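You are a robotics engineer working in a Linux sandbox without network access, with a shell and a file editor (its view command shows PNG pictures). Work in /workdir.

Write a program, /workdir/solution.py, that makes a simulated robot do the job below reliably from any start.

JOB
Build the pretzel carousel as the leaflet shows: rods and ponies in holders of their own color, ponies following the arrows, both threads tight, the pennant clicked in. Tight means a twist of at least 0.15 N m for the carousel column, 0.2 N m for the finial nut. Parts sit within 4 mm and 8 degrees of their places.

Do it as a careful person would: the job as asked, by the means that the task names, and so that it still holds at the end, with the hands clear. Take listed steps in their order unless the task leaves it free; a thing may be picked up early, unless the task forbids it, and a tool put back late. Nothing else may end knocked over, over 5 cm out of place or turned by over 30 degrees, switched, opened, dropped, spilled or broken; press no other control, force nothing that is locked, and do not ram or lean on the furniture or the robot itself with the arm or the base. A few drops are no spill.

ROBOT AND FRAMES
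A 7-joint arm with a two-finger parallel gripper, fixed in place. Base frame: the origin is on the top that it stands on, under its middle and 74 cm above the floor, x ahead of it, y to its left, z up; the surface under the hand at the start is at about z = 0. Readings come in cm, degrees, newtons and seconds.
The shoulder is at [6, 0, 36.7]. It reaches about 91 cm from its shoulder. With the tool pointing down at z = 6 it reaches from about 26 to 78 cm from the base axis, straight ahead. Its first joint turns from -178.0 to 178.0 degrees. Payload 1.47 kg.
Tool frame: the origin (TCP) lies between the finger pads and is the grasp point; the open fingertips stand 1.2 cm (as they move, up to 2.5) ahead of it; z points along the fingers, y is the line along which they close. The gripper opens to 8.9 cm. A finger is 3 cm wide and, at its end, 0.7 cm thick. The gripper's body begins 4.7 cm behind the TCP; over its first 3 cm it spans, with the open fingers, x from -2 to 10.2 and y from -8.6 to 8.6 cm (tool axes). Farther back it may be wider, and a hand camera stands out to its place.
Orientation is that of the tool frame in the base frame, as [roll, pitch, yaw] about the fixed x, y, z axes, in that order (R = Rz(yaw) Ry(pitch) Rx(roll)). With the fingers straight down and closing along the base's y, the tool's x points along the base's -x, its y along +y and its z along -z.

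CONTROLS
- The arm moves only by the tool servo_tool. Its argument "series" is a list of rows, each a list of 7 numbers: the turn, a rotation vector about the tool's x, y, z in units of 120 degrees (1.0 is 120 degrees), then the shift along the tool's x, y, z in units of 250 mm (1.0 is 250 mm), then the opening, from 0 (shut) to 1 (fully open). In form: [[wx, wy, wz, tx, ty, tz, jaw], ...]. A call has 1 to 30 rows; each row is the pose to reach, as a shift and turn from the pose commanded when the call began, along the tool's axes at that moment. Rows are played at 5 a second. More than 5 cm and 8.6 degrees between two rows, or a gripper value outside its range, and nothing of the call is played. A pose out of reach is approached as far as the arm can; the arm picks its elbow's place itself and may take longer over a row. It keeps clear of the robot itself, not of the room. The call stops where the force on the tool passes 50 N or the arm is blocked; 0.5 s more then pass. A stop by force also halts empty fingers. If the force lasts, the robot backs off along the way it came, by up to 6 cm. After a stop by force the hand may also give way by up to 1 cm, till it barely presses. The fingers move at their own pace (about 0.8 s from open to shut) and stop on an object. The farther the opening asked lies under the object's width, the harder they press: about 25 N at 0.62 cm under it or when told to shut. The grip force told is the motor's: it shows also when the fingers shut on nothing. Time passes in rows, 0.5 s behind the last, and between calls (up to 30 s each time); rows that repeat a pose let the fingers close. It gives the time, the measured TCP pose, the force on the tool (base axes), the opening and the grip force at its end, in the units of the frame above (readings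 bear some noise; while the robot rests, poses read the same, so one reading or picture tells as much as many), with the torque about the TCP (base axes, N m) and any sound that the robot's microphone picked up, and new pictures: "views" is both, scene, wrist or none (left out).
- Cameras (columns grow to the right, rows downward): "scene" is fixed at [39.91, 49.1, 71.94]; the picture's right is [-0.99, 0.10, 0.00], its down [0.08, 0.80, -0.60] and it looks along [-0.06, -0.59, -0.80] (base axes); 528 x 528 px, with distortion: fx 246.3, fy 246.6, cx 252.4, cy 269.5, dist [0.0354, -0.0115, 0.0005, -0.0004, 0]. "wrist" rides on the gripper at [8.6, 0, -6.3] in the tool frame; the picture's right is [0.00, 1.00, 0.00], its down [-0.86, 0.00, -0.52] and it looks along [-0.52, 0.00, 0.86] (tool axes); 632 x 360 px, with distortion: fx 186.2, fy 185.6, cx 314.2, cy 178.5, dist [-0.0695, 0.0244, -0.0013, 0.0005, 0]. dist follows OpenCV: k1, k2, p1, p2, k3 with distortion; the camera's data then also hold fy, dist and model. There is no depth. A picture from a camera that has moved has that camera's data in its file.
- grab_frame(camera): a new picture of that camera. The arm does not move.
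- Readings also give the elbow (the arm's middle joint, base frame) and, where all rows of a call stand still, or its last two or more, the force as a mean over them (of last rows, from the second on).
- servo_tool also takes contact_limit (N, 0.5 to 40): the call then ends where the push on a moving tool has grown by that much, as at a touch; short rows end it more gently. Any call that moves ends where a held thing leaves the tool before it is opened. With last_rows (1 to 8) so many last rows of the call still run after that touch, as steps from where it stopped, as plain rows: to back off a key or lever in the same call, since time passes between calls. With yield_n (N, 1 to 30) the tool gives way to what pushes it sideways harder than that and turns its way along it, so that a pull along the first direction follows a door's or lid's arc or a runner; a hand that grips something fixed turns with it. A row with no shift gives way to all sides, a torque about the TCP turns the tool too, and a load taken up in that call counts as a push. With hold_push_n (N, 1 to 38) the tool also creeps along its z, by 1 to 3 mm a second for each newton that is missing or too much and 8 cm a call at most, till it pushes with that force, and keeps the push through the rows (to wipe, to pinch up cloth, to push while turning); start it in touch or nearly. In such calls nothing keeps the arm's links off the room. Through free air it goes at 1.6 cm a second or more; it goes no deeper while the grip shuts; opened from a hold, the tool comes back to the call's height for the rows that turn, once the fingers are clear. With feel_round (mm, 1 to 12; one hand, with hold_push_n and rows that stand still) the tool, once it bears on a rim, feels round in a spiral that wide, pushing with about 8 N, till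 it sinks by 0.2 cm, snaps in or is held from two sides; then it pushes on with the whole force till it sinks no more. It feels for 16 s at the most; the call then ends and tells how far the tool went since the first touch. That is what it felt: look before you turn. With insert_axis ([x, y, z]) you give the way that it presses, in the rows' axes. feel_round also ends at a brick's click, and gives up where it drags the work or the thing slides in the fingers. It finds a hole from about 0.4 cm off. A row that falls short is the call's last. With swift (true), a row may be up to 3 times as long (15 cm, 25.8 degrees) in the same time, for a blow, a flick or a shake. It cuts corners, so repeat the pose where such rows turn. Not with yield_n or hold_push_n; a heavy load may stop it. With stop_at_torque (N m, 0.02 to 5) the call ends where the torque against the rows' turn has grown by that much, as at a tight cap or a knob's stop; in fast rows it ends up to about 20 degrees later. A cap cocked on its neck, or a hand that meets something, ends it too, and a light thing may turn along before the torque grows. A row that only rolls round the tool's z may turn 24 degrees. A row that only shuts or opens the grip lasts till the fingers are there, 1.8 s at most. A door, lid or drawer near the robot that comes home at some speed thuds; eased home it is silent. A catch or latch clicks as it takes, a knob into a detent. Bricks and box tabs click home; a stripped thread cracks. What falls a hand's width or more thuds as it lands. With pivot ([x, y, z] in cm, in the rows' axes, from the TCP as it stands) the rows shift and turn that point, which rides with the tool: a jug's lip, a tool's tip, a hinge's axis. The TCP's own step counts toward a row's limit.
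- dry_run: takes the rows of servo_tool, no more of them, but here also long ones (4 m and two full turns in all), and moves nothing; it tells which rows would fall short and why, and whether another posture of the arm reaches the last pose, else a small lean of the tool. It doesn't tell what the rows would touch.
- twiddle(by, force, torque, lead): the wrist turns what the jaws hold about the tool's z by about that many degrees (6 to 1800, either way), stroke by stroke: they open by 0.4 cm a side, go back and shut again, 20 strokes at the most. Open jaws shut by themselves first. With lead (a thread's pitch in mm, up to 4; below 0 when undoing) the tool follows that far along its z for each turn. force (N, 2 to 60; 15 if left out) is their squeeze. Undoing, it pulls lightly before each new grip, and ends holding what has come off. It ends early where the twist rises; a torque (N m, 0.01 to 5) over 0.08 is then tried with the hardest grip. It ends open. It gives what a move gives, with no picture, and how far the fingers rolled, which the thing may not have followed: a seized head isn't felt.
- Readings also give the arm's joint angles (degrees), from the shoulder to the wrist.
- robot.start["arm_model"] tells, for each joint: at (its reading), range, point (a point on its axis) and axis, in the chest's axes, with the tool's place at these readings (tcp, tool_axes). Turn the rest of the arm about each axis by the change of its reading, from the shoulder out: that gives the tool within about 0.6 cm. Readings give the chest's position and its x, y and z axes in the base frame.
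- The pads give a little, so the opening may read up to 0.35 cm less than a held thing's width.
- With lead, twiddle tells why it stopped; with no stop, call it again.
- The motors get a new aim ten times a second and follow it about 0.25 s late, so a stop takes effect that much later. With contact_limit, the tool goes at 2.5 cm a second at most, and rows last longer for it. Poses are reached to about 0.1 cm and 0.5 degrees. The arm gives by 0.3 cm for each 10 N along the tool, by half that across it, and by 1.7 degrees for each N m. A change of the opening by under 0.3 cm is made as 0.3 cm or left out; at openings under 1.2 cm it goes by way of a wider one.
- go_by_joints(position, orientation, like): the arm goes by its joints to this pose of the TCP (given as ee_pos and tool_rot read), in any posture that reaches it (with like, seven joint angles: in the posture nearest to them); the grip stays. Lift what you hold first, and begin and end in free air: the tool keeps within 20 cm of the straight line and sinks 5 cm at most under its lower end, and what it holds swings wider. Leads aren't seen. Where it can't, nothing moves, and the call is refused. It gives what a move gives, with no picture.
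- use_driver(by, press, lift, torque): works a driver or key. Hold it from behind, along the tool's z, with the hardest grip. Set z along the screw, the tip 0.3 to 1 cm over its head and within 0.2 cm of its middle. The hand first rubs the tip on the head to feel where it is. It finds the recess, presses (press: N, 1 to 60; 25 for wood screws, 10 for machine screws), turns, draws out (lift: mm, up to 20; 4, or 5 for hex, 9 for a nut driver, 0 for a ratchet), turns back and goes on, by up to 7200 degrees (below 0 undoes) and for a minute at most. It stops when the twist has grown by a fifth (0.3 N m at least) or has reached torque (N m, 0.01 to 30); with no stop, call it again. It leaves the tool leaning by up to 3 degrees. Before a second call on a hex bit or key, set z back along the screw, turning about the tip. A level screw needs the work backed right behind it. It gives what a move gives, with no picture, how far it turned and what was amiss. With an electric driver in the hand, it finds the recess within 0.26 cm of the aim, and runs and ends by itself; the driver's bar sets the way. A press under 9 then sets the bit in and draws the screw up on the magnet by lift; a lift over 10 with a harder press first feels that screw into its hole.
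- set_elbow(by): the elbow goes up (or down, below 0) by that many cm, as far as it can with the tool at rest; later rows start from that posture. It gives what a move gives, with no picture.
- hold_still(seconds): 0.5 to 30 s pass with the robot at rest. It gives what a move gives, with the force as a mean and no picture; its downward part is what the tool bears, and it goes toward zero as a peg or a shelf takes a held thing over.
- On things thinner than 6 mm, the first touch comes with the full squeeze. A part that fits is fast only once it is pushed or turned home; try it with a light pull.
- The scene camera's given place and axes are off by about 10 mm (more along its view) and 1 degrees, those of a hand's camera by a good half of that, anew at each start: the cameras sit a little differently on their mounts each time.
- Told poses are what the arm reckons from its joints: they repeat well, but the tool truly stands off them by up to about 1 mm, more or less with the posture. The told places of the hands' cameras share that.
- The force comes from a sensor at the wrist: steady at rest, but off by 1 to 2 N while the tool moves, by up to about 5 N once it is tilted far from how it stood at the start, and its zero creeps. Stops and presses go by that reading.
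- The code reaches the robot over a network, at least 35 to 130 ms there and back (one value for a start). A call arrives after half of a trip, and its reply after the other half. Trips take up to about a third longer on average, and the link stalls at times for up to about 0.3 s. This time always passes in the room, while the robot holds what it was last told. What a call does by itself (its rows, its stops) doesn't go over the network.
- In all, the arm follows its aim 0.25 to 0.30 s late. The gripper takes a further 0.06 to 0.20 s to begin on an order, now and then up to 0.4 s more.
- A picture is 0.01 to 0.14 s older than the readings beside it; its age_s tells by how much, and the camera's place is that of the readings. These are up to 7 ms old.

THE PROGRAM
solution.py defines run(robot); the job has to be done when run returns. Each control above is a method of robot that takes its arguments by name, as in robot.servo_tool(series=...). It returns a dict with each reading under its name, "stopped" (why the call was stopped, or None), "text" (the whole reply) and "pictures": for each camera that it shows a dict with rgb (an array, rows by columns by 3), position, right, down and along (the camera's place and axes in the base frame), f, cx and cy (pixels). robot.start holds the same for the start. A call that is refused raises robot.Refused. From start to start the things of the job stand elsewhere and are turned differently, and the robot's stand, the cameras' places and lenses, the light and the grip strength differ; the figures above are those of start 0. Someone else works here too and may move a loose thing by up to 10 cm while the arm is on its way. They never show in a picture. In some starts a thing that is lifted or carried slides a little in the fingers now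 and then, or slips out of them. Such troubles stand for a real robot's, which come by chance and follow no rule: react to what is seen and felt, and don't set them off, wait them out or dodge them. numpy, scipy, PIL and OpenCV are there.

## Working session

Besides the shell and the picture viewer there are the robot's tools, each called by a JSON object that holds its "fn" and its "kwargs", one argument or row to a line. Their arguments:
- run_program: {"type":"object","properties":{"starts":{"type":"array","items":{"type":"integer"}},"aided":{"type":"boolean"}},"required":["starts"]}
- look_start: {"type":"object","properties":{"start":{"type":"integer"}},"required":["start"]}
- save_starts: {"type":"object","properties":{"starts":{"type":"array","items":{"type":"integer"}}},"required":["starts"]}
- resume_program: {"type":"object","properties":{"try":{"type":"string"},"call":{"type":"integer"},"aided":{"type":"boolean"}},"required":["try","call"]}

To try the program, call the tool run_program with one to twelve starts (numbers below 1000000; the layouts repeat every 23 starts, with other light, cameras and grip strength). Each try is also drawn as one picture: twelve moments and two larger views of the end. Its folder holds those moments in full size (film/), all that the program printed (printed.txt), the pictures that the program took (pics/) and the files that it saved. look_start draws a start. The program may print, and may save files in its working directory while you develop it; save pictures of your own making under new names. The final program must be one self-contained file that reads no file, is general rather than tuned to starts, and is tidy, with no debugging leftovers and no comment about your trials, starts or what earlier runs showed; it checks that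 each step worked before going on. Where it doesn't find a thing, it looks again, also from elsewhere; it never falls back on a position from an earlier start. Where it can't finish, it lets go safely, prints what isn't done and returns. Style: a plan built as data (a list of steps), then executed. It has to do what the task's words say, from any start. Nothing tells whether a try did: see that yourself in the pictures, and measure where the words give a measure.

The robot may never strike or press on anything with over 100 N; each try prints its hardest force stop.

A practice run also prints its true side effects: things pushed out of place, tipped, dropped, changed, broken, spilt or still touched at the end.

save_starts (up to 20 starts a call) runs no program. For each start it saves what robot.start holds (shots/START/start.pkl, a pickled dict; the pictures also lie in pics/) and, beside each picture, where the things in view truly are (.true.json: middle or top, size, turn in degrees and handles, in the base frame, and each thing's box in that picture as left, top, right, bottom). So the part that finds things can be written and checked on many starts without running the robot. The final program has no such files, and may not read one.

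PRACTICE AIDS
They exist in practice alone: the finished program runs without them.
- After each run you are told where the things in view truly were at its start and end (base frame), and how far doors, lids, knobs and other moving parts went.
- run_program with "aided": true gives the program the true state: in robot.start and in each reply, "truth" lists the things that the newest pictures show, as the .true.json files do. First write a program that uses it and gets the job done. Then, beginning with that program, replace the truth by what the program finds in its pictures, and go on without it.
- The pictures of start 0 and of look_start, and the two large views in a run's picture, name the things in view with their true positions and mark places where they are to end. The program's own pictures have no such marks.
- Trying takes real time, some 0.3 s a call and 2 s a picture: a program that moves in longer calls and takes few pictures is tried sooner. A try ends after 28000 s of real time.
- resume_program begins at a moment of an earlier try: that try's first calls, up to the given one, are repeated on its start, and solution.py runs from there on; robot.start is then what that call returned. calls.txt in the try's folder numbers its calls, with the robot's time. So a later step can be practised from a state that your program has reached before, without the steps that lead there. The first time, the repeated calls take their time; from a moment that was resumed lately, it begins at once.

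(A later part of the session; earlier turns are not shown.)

View /workdir/v/a.png

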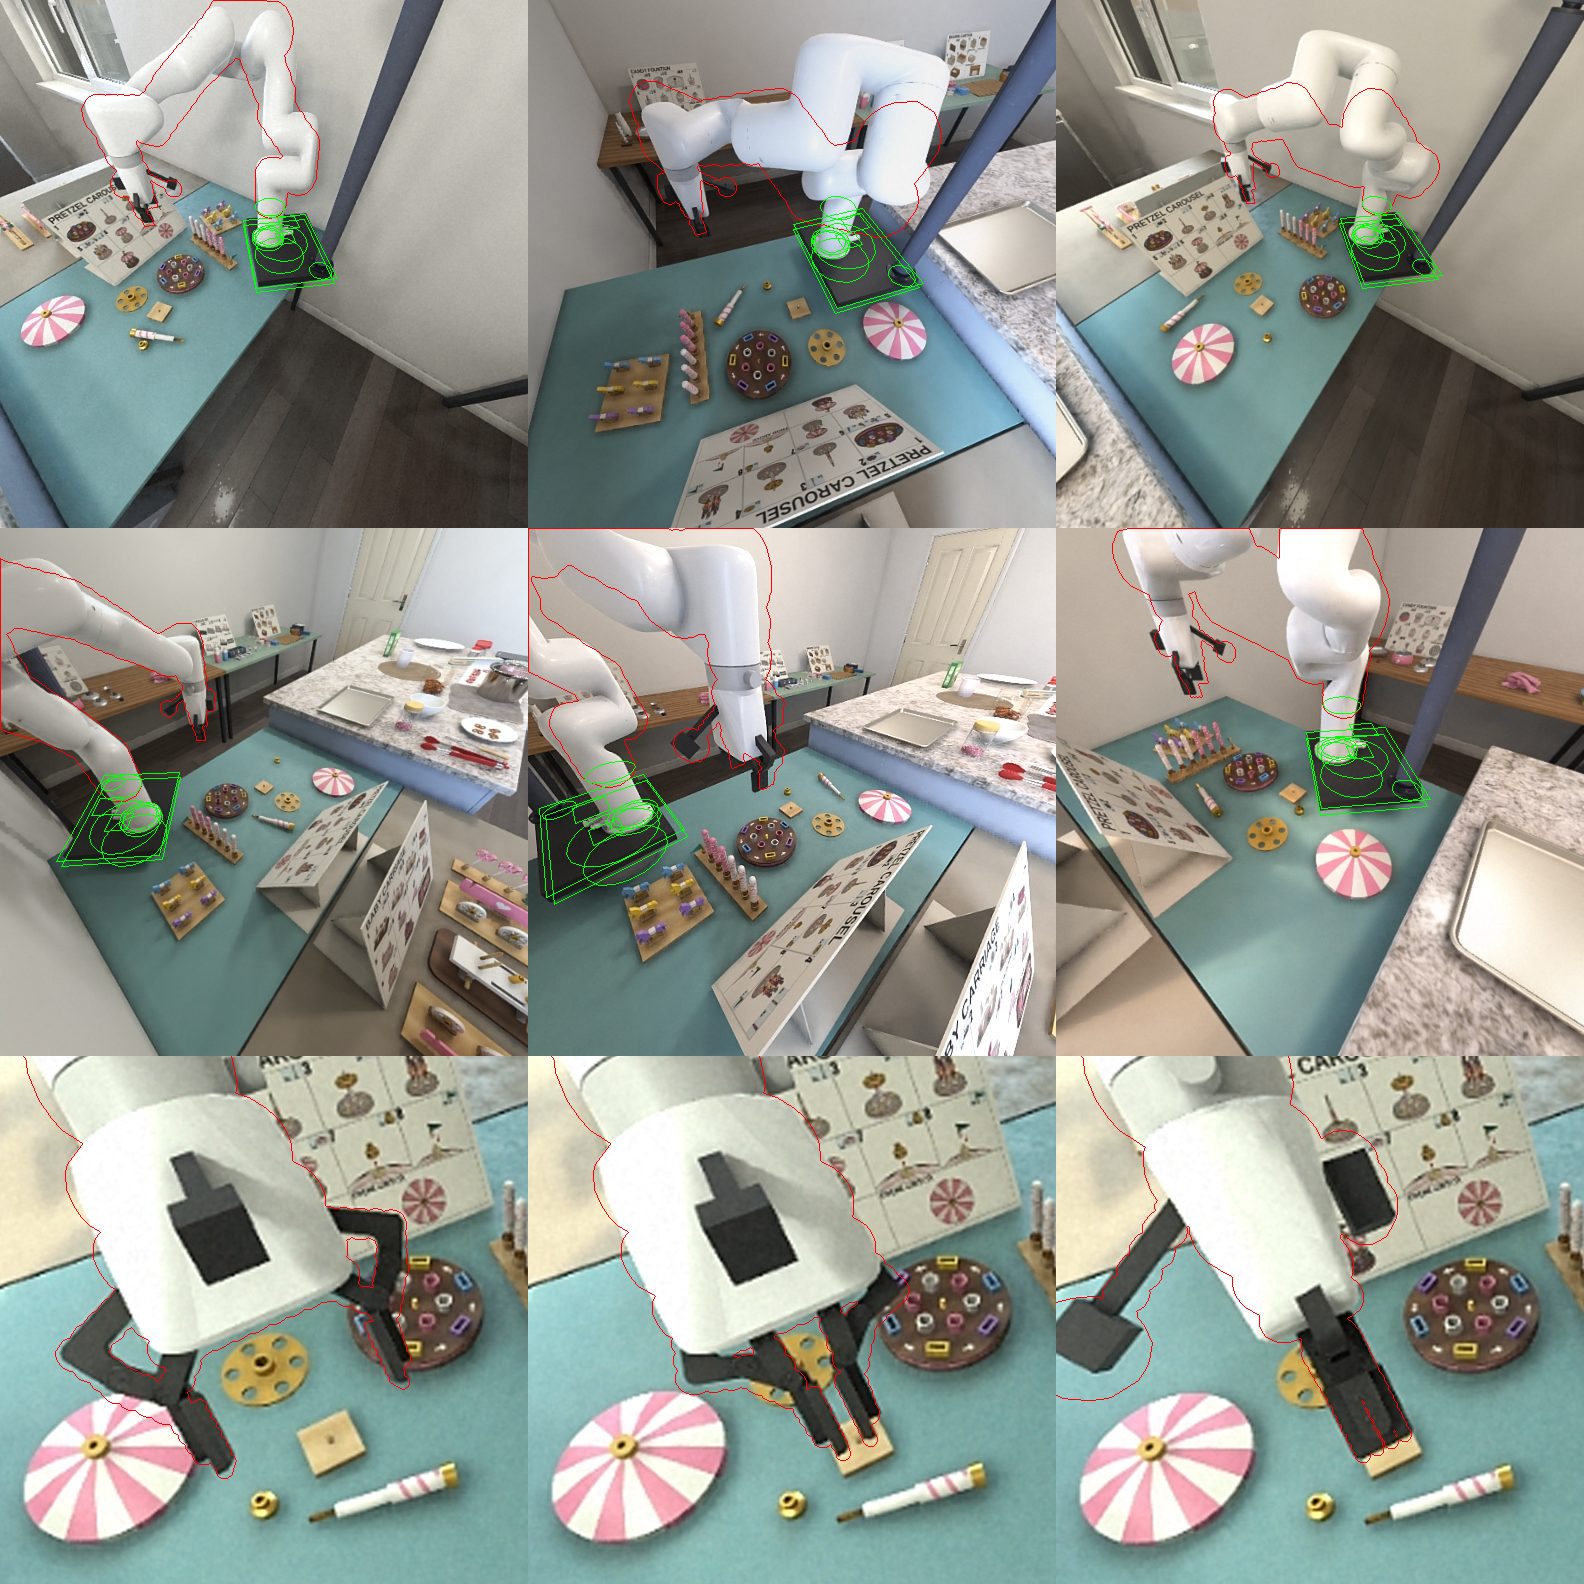

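```bash
cd /workdir && ls && cat mk.sh && cat src/0_head.py src/a_kin.py
```

```text
__pycache__
cal007.pkl
geo.py
lib.py
m2.py
m3.py
m4.py
m5.py
m6.py
m7.py
meas.py
mk.sh
mont.py
ov.py
pics
runs
shots
solution.py
src
start0
v
xl.py
cat src/0_head.py src/[a-y]_*.py > lib.py
import functools
import itertools
import math

import cv2
import numpy as np
from scipy.spatial.transform import Rotation

# ---------------------------------------------------------------- frames

UP = np.array([0.0, 0.0, 1.0])


def rot(axis, deg):
    """Rotation matrix about 'x', 'y' or 'z'."""
    c, s = math.cos(math.radians(deg)), math.sin(math.radians(deg))
    if axis == "x":
        return np.array([[1, 0, 0], [0, c, -s], [0, s, c]])
    if axis == "y":
        return np.array([[c, 0, s], [0, 1, 0], [-s, 0, c]])
    return np.array([[c, -s, 0], [s, c, 0], [0, 0, 1]])


def frame(p=(0, 0, 0), R=None):
    T = np.eye(4)
    T[:3, 3] = p
    if R is not None:
        T[:3, :3] = R
    return T


def flat(x, y, yaw=0.0, z=0.0):
    """Frame of something that stands upright."""
    return frame((x, y, z), rot("z", yaw))


def inv(T):
    return frame(-T[:3, :3].T @ T[:3, 3], T[:3, :3].T)


def apply(T, P):
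    return np.asarray(P, float) @ T[:3, :3].T + T[:3, 3]


def shifted(T, d):
    return frame(T[:3, 3] + d, T[:3, :3])


def heading(v):
    return math.degrees(math.atan2(v[1], v[0]))


def yaw_of(T):
    return heading(T[:3, 0])


def wrap(deg, period=360.0):
    return (deg + period / 2) % period - period / 2


def polar(r, deg, z=0.0):
    return np.array([r * math.cos(math.radians(deg)), r * math.sin(math.radians(deg)), z])


def norm(v):
    return float(np.linalg.norm(v))


def turn_between(A, B):
    """Angle between two frames, in degrees."""
    return math.degrees(math.acos(np.clip((np.trace(A[:3, :3].T @ B[:3, :3]) - 1) / 2, -1, 1)))


def blend(A, B, t):
    w = Rotation.from_matrix(A[:3, :3].T @ B[:3, :3]).as_rotvec()
    return frame(A[:3, 3] + t * (B[:3, 3] - A[:3, 3]), A[:3, :3] @ Rotation.from_rotvec(t * w).as_matrix())


def hand_pose(p, side, lean=0.0):
    """Tool frame at p. The camera stands toward the heading 'side'; lean > 0 tips the hand toward it."""
    return frame(p, rot("z", side) @ rot("y", lean) @ np.diag([1.0, -1.0, -1.0]))


# ---------------------------------------------------------------- kinematics

class Kinematics:
    """Batched forward and inverse kinematics from the robot's own arm model."""

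    def __init__(self, start):
        model = start["arm_model"]
        chest = np.array(start["chest position"], float)
        self.limits = np.array(model["range"], float)
        self.axes = np.array(model["axis"], float)
        self.axes /= np.linalg.norm(self.axes, axis=1, keepdims=True)
        self.points = np.array(model["point"], float) + chest
        u, _, vt = np.linalg.svd(np.array(model["tool_axes"], float).T)
        self.tool = frame(np.array(model["tcp"], float) + chest, u @ vt)
        links = self.links(-np.array([model["at"]], float))[0]
        self.axes = np.einsum("jab,jb->ja", links[:, :3, :3], self.axes)
        self.points = np.einsum("jab,jb->ja", links[:, :3, :3], self.points) + links[:, :3, 3]
        self.tool = links[6] @ self.tool
        self.shoulder = self.points[0]

    def links(self, Q):
        """Motion of each link from the posture with all joints at zero: (n, 7, 4, 4)."""
        a = np.radians(Q)[..., None, None]
        K = np.cross(np.eye(3)[None], self.axes[:, None, :])
        R = np.eye(3) + np.sin(a) * K + (1 - np.cos(a)) * (K @ K)
        T = np.zeros((len(Q), 7, 4, 4))
        T[..., :3, :3] = R
        T[..., :3, 3] = self.points - (R @ self.points[..., None])[..., 0]
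        T[..., 3, 3] = 1
        for j in range(1, 7):
            T[:, j] = T[:, j - 1] @ T[:, j]
        return T

    def forward(self, Q):
        return self.links(np.atleast_2d(Q))[:, 6] @ self.tool

    def refine(self, Q, goals, rounds=14):
        """Newton steps toward the goals with the upper arm's roll (joint 3) held; gives postures and success."""
        Q = np.array(Q, float)
        free = [0, 1, 3, 4, 5, 6]
        error = np.zeros(len(Q))
        todo = np.arange(len(Q))
        for _ in range(rounds):
            L = self.links(Q[todo])
            T = L[:, 6] @ self.tool
            G = goals[todo]
            e = np.c_[G[:, :3, 3] - T[:, :3, 3],
                      20 * Rotation.from_matrix(G[:, :3, :3] @ T[:, :3, :3].transpose(0, 2, 1)).as_rotvec()]
            error[todo] = np.linalg.norm(e, axis=1)
            left = error[todo] > 0.02
            if not left.any():
                break
            todo, L, T, e = todo[left], L[left], T[left], e[left]
            w = (L[..., :3, :3] @ self.axes[..., None])[..., 0]
            o = (L[..., :3, :3] @ self.points[..., None])[..., 0] + L[..., :3, 3]
            J = np.concatenate([np.cross(w, T[:, None, :3, 3] - o), 20 * w], axis=2)[:, free]
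            step = np.linalg.solve(J @ J.transpose(0, 2, 1) + 0.5 * np.eye(6), J @ e[..., None])[..., 0]
            step *= np.minimum(1, 0.6 / (np.abs(step).max(axis=1, keepdims=True) + 1e-9))
            Q[np.ix_(todo, free)] += np.degrees(step)
        return Q, error < 0.05

    def solve(self, goals, roll=0.0):
        """Postures with the elbow up that reach the goals."""
        goals = np.asarray(goals)
        d = goals[:, :3, 3] - 18 * goals[:, :3, 2] - self.shoulder
        Q = np.tile([0.0, 15.0, roll, 110.0, 0.0, 55.0, 0.0], (len(goals), 1))
        Q[:, 0] = np.degrees(np.arctan2(d[:, 1], d[:, 0])) - roll
        M = self.forward(Q)[:, :3, :3].transpose(0, 2, 1) @ goals[:, :3, :3]
        Q[:, 6] = np.degrees(np.arctan2(M[:, 1, 0] - M[:, 0, 1], M[:, 0, 0] + M[:, 1, 1]))
        Q, ok = self.refine(Q, goals, 25)
        Q[:, [0, 4, 6]] = wrap(Q[:, [0, 4, 6]])
        return Q, ok

    def slack(self, Q):
        """Degrees left to the nearest joint limit."""
        return np.minimum(Q - self.limits[:, 0], self.limits[:, 1] - Q).min(axis=-1)
```

```bash
cd /workdir && cat src/b_solids.py src/c_view.py src/d_body.py
```

```text
# ---------------------------------------------------------------- solids

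class Blocks:
    """Boxes and cylinders, for distances and lines of sight. A size is (half x, half y, half z, radius)."""

    def __init__(self, poses=(), sizes=()):
        self.poses = np.array(poses, float).reshape(-1, 4, 4)
        self.sizes = np.array(sizes, float).reshape(-1, 4)

    def __add__(self, other):
        return Blocks(np.r_[self.poses, other.poses], np.r_[self.sizes, other.sizes])

    def moved(self, T):
        return Blocks(T @ self.poses, self.sizes)

    def local(self, P):
        return (P[None] - self.poses[:, None, :3, 3]) @ self.poses[:, :3, :3]

    def distances(self, P):
        """Signed distance from each block to each point."""
        q = np.abs(self.local(P)) - self.sizes[:, None, :3]
        side = (np.hypot(np.maximum(q[..., 0], 0), np.maximum(q[..., 1], 0))
                + np.minimum(np.maximum(q[..., 0], q[..., 1]), 0) - self.sizes[:, 3:])
        return np.hypot(np.maximum(side, 0), np.maximum(q[..., 2], 0)) + np.minimum(np.maximum(side, q[..., 2]), 0)

    def gap(self, balls, far=6.0):
        """Least distance to any of the balls (x, y, z, radius), told up to 'far'."""
        if not len(self.poses) or not len(balls):
            return far
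        middle = balls[:, :3].mean(axis=0)
        spread = (np.linalg.norm(balls[:, :3] - middle, axis=1) + balls[:, 3]).max()
        near = self.distances(middle[None])[:, 0] < spread + far
        if not near.any():
            return far
        return min(far, float((Blocks(self.poses[near], self.sizes[near]).distances(balls[:, :3]) - balls[:, 3]).min()))

    def hides(self, eye, P, grow=0.0):
        """Which points lie behind a block, seen from the eye."""
        if not len(self.poses):
            return np.zeros(len(P), bool)
        o = self.local(eye[None])
        d = self.local(P) - o
        d = np.where(np.abs(d) < 1e-9, 1e-9, d)
        radius = self.sizes[:, 3:]
        half = np.maximum(self.sizes[:, None, :3] + np.c_[radius, radius, 0 * radius][:, None] + grow, 0.01)
        t0, t1 = (-half - o) / d, (half - o) / d
        enter, leave = np.minimum(t0, t1).max(axis=2), np.maximum(t0, t1).min(axis=2)
        a = (d[..., :2] ** 2).sum(axis=2)
        b = (d[..., :2] * o[..., :2]).sum(axis=2)
        root = b * b - a * ((o[..., :2] ** 2).sum(axis=2) - (radius + grow) ** 2)
        reach = np.sqrt(np.maximum(root, 0))
        enter = np.where(radius > 0, np.maximum(enter, (-b - reach) / a), enter)
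        leave = np.where(radius > 0, np.minimum(leave, (-b + reach) / a), leave)
        return ((enter < leave) & (enter < 1) & (leave > 0)).any(axis=0)


def box(x0, x1, y0, y1, z0, z1, T=np.eye(4)):
    return Blocks([T @ frame(((x0 + x1) / 2, (y0 + y1) / 2, (z0 + z1) / 2))],
                  [(abs(x1 - x0) / 2, abs(y1 - y0) / 2, abs(z1 - z0) / 2, 0)])


def cylinder(r, z0, z1, T=np.eye(4)):
    return Blocks([T @ frame((0, 0, (z0 + z1) / 2))], [(0, 0, abs(z1 - z0) / 2, r)])


def rectangle(hx, hy):
    return [(-hx, -hy), (hx, -hy), (hx, hy), (-hx, hy)]


def spaced(a, b, pitch, trim=0.0):
    """Evenly spread points between a and b, away from both ends."""
    a, b = np.asarray(a, float), np.asarray(b, float)
    length = norm(b - a)
    n = max(1, round((length - 2 * trim) / pitch))
    return a + np.outer((trim + (np.arange(n) + 0.5) / n * max(length - 2 * trim, 0)) / max(length, 2 * trim), b - a)


class Lathe:
    """A turned shape. Its profile (r, z) runs with the material on its left, so from the bottom up on the outside."""

    def __init__(self, colour, profile, T=np.eye(4), pitch=0.3):
        self.colour, self.T, self.pitch = colour, T, pitch
        self.profile = np.array(profile, float)
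        d = np.diff(self.profile, axis=0)
        self.normals = np.c_[d[:, 1], -d[:, 0]] / np.linalg.norm(d, axis=1, keepdims=True)

    def outline(self, eye):
        """Rows of (point, tangent, outward direction) where the shape's outline is seen from the eye."""
        rows = [np.zeros((0, 9))]
        for (r, z), n0, n1 in zip(self.profile[1:-1], self.normals[:-1], self.normals[1:]):
            if n0[0] * n1[1] - n0[1] * n1[0] < 0.05:
                continue
            a = np.linspace(0, 2 * np.pi, max(12, round(2 * np.pi * r / self.pitch)), endpoint=False)
            out = np.c_[np.cos(a), np.sin(a), 0 * a]
            P = r * out + z * UP
            N0, N1 = n0[0] * out + n0[1] * UP, n1[0] * out + n1[1] * UP
            seen = ((eye - P) * N0).sum(axis=1) * ((eye - P) * N1).sum(axis=1) < 0
            rows.append(np.c_[P, np.cross(UP, out), N0 + N1][seen])
        for a, b, n in zip(self.profile[:-1], self.profile[1:], self.normals):
            cosine = (n @ a - n[1] * eye[2]) / max(n[0] * math.hypot(eye[0], eye[1]), 1e-9)
            if n[0] > 0.1 and abs(cosine) < 1 and norm(b - a) > 0.3:
                for sign in (-1, 1):
                    out = polar(1, heading(eye) + sign * math.degrees(math.acos(cosine)))
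                    A, B = a[0] * out + a[1] * UP, b[0] * out + b[1] * UP
                    P = spaced(A, B, self.pitch, 0.08)
                    rows.append(np.c_[P, np.tile(np.r_[B - A, n[0] * out + n[1] * UP], (len(P), 1))])
        return np.concatenate(rows)


class Prism:
    """A polygon (counter-clockwise; clockwise for a hole) drawn out from z0 to z1. With z0 == z1 it is paint."""

    def __init__(self, colour, polygon, z0, z1, T=np.eye(4), pitch=0.3, faces=(1,)):
        self.colour, self.T = colour, T
        corners = np.c_[np.array(polygon, float), np.zeros(len(polygon))]
        self.paint = z0 == z1
        rows = []
        for a, b in zip(corners, np.roll(corners, -1, axis=0)):
            side = np.cross(b - a, UP) / norm(b - a)
            for face in faces if norm(b - a) > 0.25 else ():
                P = spaced(a, b, pitch, 0.1) + (z1 if face > 0 else z0) * UP
                rows.append(np.c_[P, np.tile(np.r_[b - a, side, face * UP], (len(P), 1))])
        self.rows = np.concatenate(rows)

    def outline(self, eye):
        P, along, side, cap = np.split(self.rows, 4, axis=1)
        sees_side, sees_cap = ((eye - P) * side).sum(axis=1) > 0, ((eye - P) * cap).sum(axis=1) > 0
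        if self.paint:
            return np.c_[P, along, side][sees_cap]
        return np.c_[P, along, side + cap][sees_side != sees_cap]


# ---------------------------------------------------------------- pictures

class View:
    """One picture with its camera. 'hand' holds the blocks of the gripper that stand in the picture."""

    def __init__(self, picture, hand=Blocks(), mount=np.eye(4)):
        self.rgb = np.asarray(picture["rgb"], np.float32)
        u, _, vt = np.linalg.svd(np.array([picture["right"], picture["down"], picture["along"]], float).T)
        self.told = frame(picture["position"], u @ vt)
        self.T = self.told @ mount
        self.focal = np.array([picture["f"], picture.get("fy", picture["f"])], float)
        self.centre = np.array([picture["cx"], picture["cy"]], float)
        self.dist = np.array(picture.get("dist", np.zeros(5)), float)
        self.hand = hand
        self.smooth = cv2.GaussianBlur(self.rgb, (0, 0), 0.6)

    @property
    def eye(self):
        return self.T[:3, 3]

    def project(self, P, T=None):
        """Pixels of the points; far outside the picture for what lies behind or beside the camera."""
        q = apply(inv(self.T if T is None else T), P)
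        depth = np.maximum(q[..., 2], 1e-3)
        x, y = np.clip(q[..., 0] / depth, -2.4, 2.4), np.clip(q[..., 1] / depth, -1.6, 1.6)
        k1, k2, p1, p2, k3 = self.dist[:5]
        r2 = x * x + y * y
        gain = 1 + r2 * (k1 + r2 * (k2 + r2 * k3))
        uv = np.stack([x * gain + 2 * p1 * x * y + p2 * (r2 + 2 * x * x),
                       y * gain + p1 * (r2 + 2 * y * y) + 2 * p2 * x * y], axis=-1) * self.focal + self.centre
        return np.where(((q[..., 2] > 1e-3) & (np.abs(x) < 2.4) & (np.abs(y) < 1.6))[..., None], uv, -1e3)

    def inside(self, uv, border=3):
        rows, columns = self.rgb.shape[:2]
        return ((uv >= border) & (uv < np.array([columns, rows]) - 1 - border)).all(axis=-1)

    def rays(self, uv):
        camera = np.array([[self.focal[0], 0, self.centre[0]], [0, self.focal[1], self.centre[1]], [0, 0, 1]])
        n = cv2.undistortPointsIter(np.asarray(uv, float).reshape(-1, 1, 2), camera, self.dist, None, None,
                                    (cv2.TERM_CRITERIA_COUNT, 20, 0)).reshape(-1, 2)
        return np.c_[n, np.ones(len(n))] @ self.T[:3, :3].T


def sample(image, uv):
    """Values of an image at the pixels uv (any shape), interpolated."""
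    flat_uv = uv.reshape(-1, 2).astype(np.float32)
    n = len(flat_uv)
    padded = np.zeros((n // 1000 + 1, 1000, 2), np.float32)
    padded.reshape(-1, 2)[:n] = flat_uv
    out = cv2.remap(image, padded, None, cv2.INTER_LINEAR, borderMode=cv2.BORDER_REPLICATE)
    return out.reshape((-1,) + image.shape[2:])[:n].reshape(uv.shape[:-1] + image.shape[2:])


# ---------------------------------------------------------------- the robot's body

FULL_OPENING = 8.9
CAMERA_PLACE = np.array([8.6, 0.0, -6.3])
CAMERA_LOOK = np.array([-0.5155, 0.0, 0.8569])

# Tubes round the links with all joints at zero: link, one end, other end, radius.
ARM_TUBES = [(0, (6, 0, 28), (6, 0, 37), 5.6),
             (1, (6, 8, 37), (6, 8, 45), 5.6), (1, (6, 8, 45), (6, 0, 54), 5.4),
             (2, (6, 0, 57), (11.3, 0, 66), 5.4),
             (3, (11.3, 7.5, 66), (5, 7, 73), 5.0), (3, (5, 7, 73), (3.5, 0, 81), 4.8),
             (4, (3.5, 0, 83), (3.5, 2, 91), 4.8), (4, (3.5, 2, 91), (3.5, 5, 100.3), 4.6),
             (5, (3.5, -1, 100.3), (-4.1, 0, 99), 4.6), (5, (-4.1, 0, 100), (-4.1, 0, 107), 4.3)]

# The robot's stand: plate, pedestal, the arm's foot and the camera pole.
STAND = (box(-14.5, 14.5, -13.5, 23.5, 7.5, 10.2) + cylinder(11.0, 0, 8) + cylinder(6.4, 10, 12, flat(6, 0))
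         + cylinder(5.2, 12, 26, flat(6, 0)) + box(-5, 2, -3.5, 3.5, 10, 18) + cylinder(4.0, 10, 200, flat(-10, 19)))


def tip_reach(width):
    """How far the fingertips stand ahead of the TCP at this opening."""
    return math.sqrt(5.5 ** 2 - (width / 2 - 0.9) ** 2) - 2.99


def string(a, b, radius, pitch):
    """Balls from a to b."""
    a, b = np.asarray(a, float), np.asarray(b, float)
    P = np.linspace(a, b, max(2, math.ceil(norm(b - a) / pitch) + 1))
    return np.c_[P, np.full(len(P), radius)]


def moved_balls(T, balls):
    return np.c_[apply(T, balls[:, :3]), balls[:, 3]]


def knuckle(width):
    """Where a finger is hinged, and the elbow of the link that carries it (y, z in the tool frame)."""
    hinge = np.array([width / 2 + 2.6, tip_reach(width) - 6.1])
    root = np.array([3.5, -9.1])
    along = (hinge - root) / 5.5
    return hinge, root + 4.5 * along + 2.15 * np.array([along[1], -along[0]]), root


@functools.lru_cache(maxsize=None)
def finger_balls(width):
    tip, inner = tip_reach(width), width / 2
    balls = [string((x, inner + 0.35, tip - 0.35), (x, inner + 0.35, tip - 3.6), 0.35, 0.6)
             for x in (-1.15, -0.4, 0.4, 1.15)]
    balls += [string((x, inner + 0.85, tip - 1.5), (x, inner + 1.1, tip - 3.8), 0.55, 0.7) for x in (-0.6, 0.6)]
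    balls = np.concatenate(balls)
    return np.r_[balls, balls * (1, -1, 1, 1)]


@functools.lru_cache(maxsize=None)
def palm_balls(width):
    """The gripper without its finger pads, with the camera."""
    hinge, elbow, root = knuckle(width)
    balls = [string((0, *hinge), (0, *elbow), 0.85, 0.9), string((0, *elbow), (0, *root), 0.85, 0.9)]
    for x in (-0.65, 0.65):
        balls += [string((x, width / 2 + 1.3, hinge[1] + 1.8), (x, *hinge), 0.8, 0.9),
                  string((x, width / 2 + 1.1, hinge[1] + 1.5), (x, 2.0, -7.0), 0.7, 1.0)]
    balls += [string((x, 0.5, -5.6), (x, 4.3, -5.6), 0.95, 1.0) for x in (-1.35, 0, 1.35)]
    balls += [string((x, 0.8, z), (x, y, z), r, 1.6) for side in (-1, 1)
              for x, y, z, r in ((0.9 * side, 3.7, -7.4, 1.7), (1.0 * side, 3.2, -10, 2.2), (1.0 * side, 2.2, -13, 2.8))]
    balls += [string((-4.4, y, -9.3), (-4.4, y, -11.5), 1.5, 1.1) for y in (0.7, 2.0)]
    balls = np.concatenate(balls)
    camera = np.r_[[[9.5, 0, -8.0, 2.4]], string((8, 0, -9), (3.5, 0, -12.5), 0.9, 1.2)]
    return np.r_[balls, balls * (1, -1, 1, 1), camera]


def hand_blocks(width):
    """What of the gripper stands in its own camera's picture (tool frame)."""
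    tip = tip_reach(width)
    hinge, elbow, _ = knuckle(width)
    blocks = box(-2.4, 2.4, -5.4, 5.4, -15, -4.6)
    for s in (-1, 1):
        blocks += box(-1.5, 1.5, s * width / 2, s * (width / 2 + 0.8), tip - 1.2, tip)
        blocks += box(-1.5, 1.5, s * width / 2, s * (width / 2 + 1.5), tip - 4.0, tip - 0.9)
        blocks += box(-1.5, 1.5, s * min(width / 2, 1.2), s * (elbow[0] + 0.8), -9, hinge[1] + 1.4)
        blocks += box(-1.5, 1.5, s * width / 2, s * (hinge[0] + 0.4), hinge[1], tip - 3.6)
    return blocks


ARM_BALLS = np.concatenate([string(a, b, r, 3.5) for _, a, b, r in ARM_TUBES])
ARM_LINKS = np.concatenate([[link] * len(string(a, b, r, 3.5)) for link, a, b, r in ARM_TUBES])


def arm_balls(links):
    """Balls round the arm, given one posture's link motions."""
    L = links[ARM_LINKS]
    return np.c_[(L[:, :3, :3] @ ARM_BALLS[:, :3, None])[..., 0] + L[:, :3, 3], ARM_BALLS[:, 3]]
```

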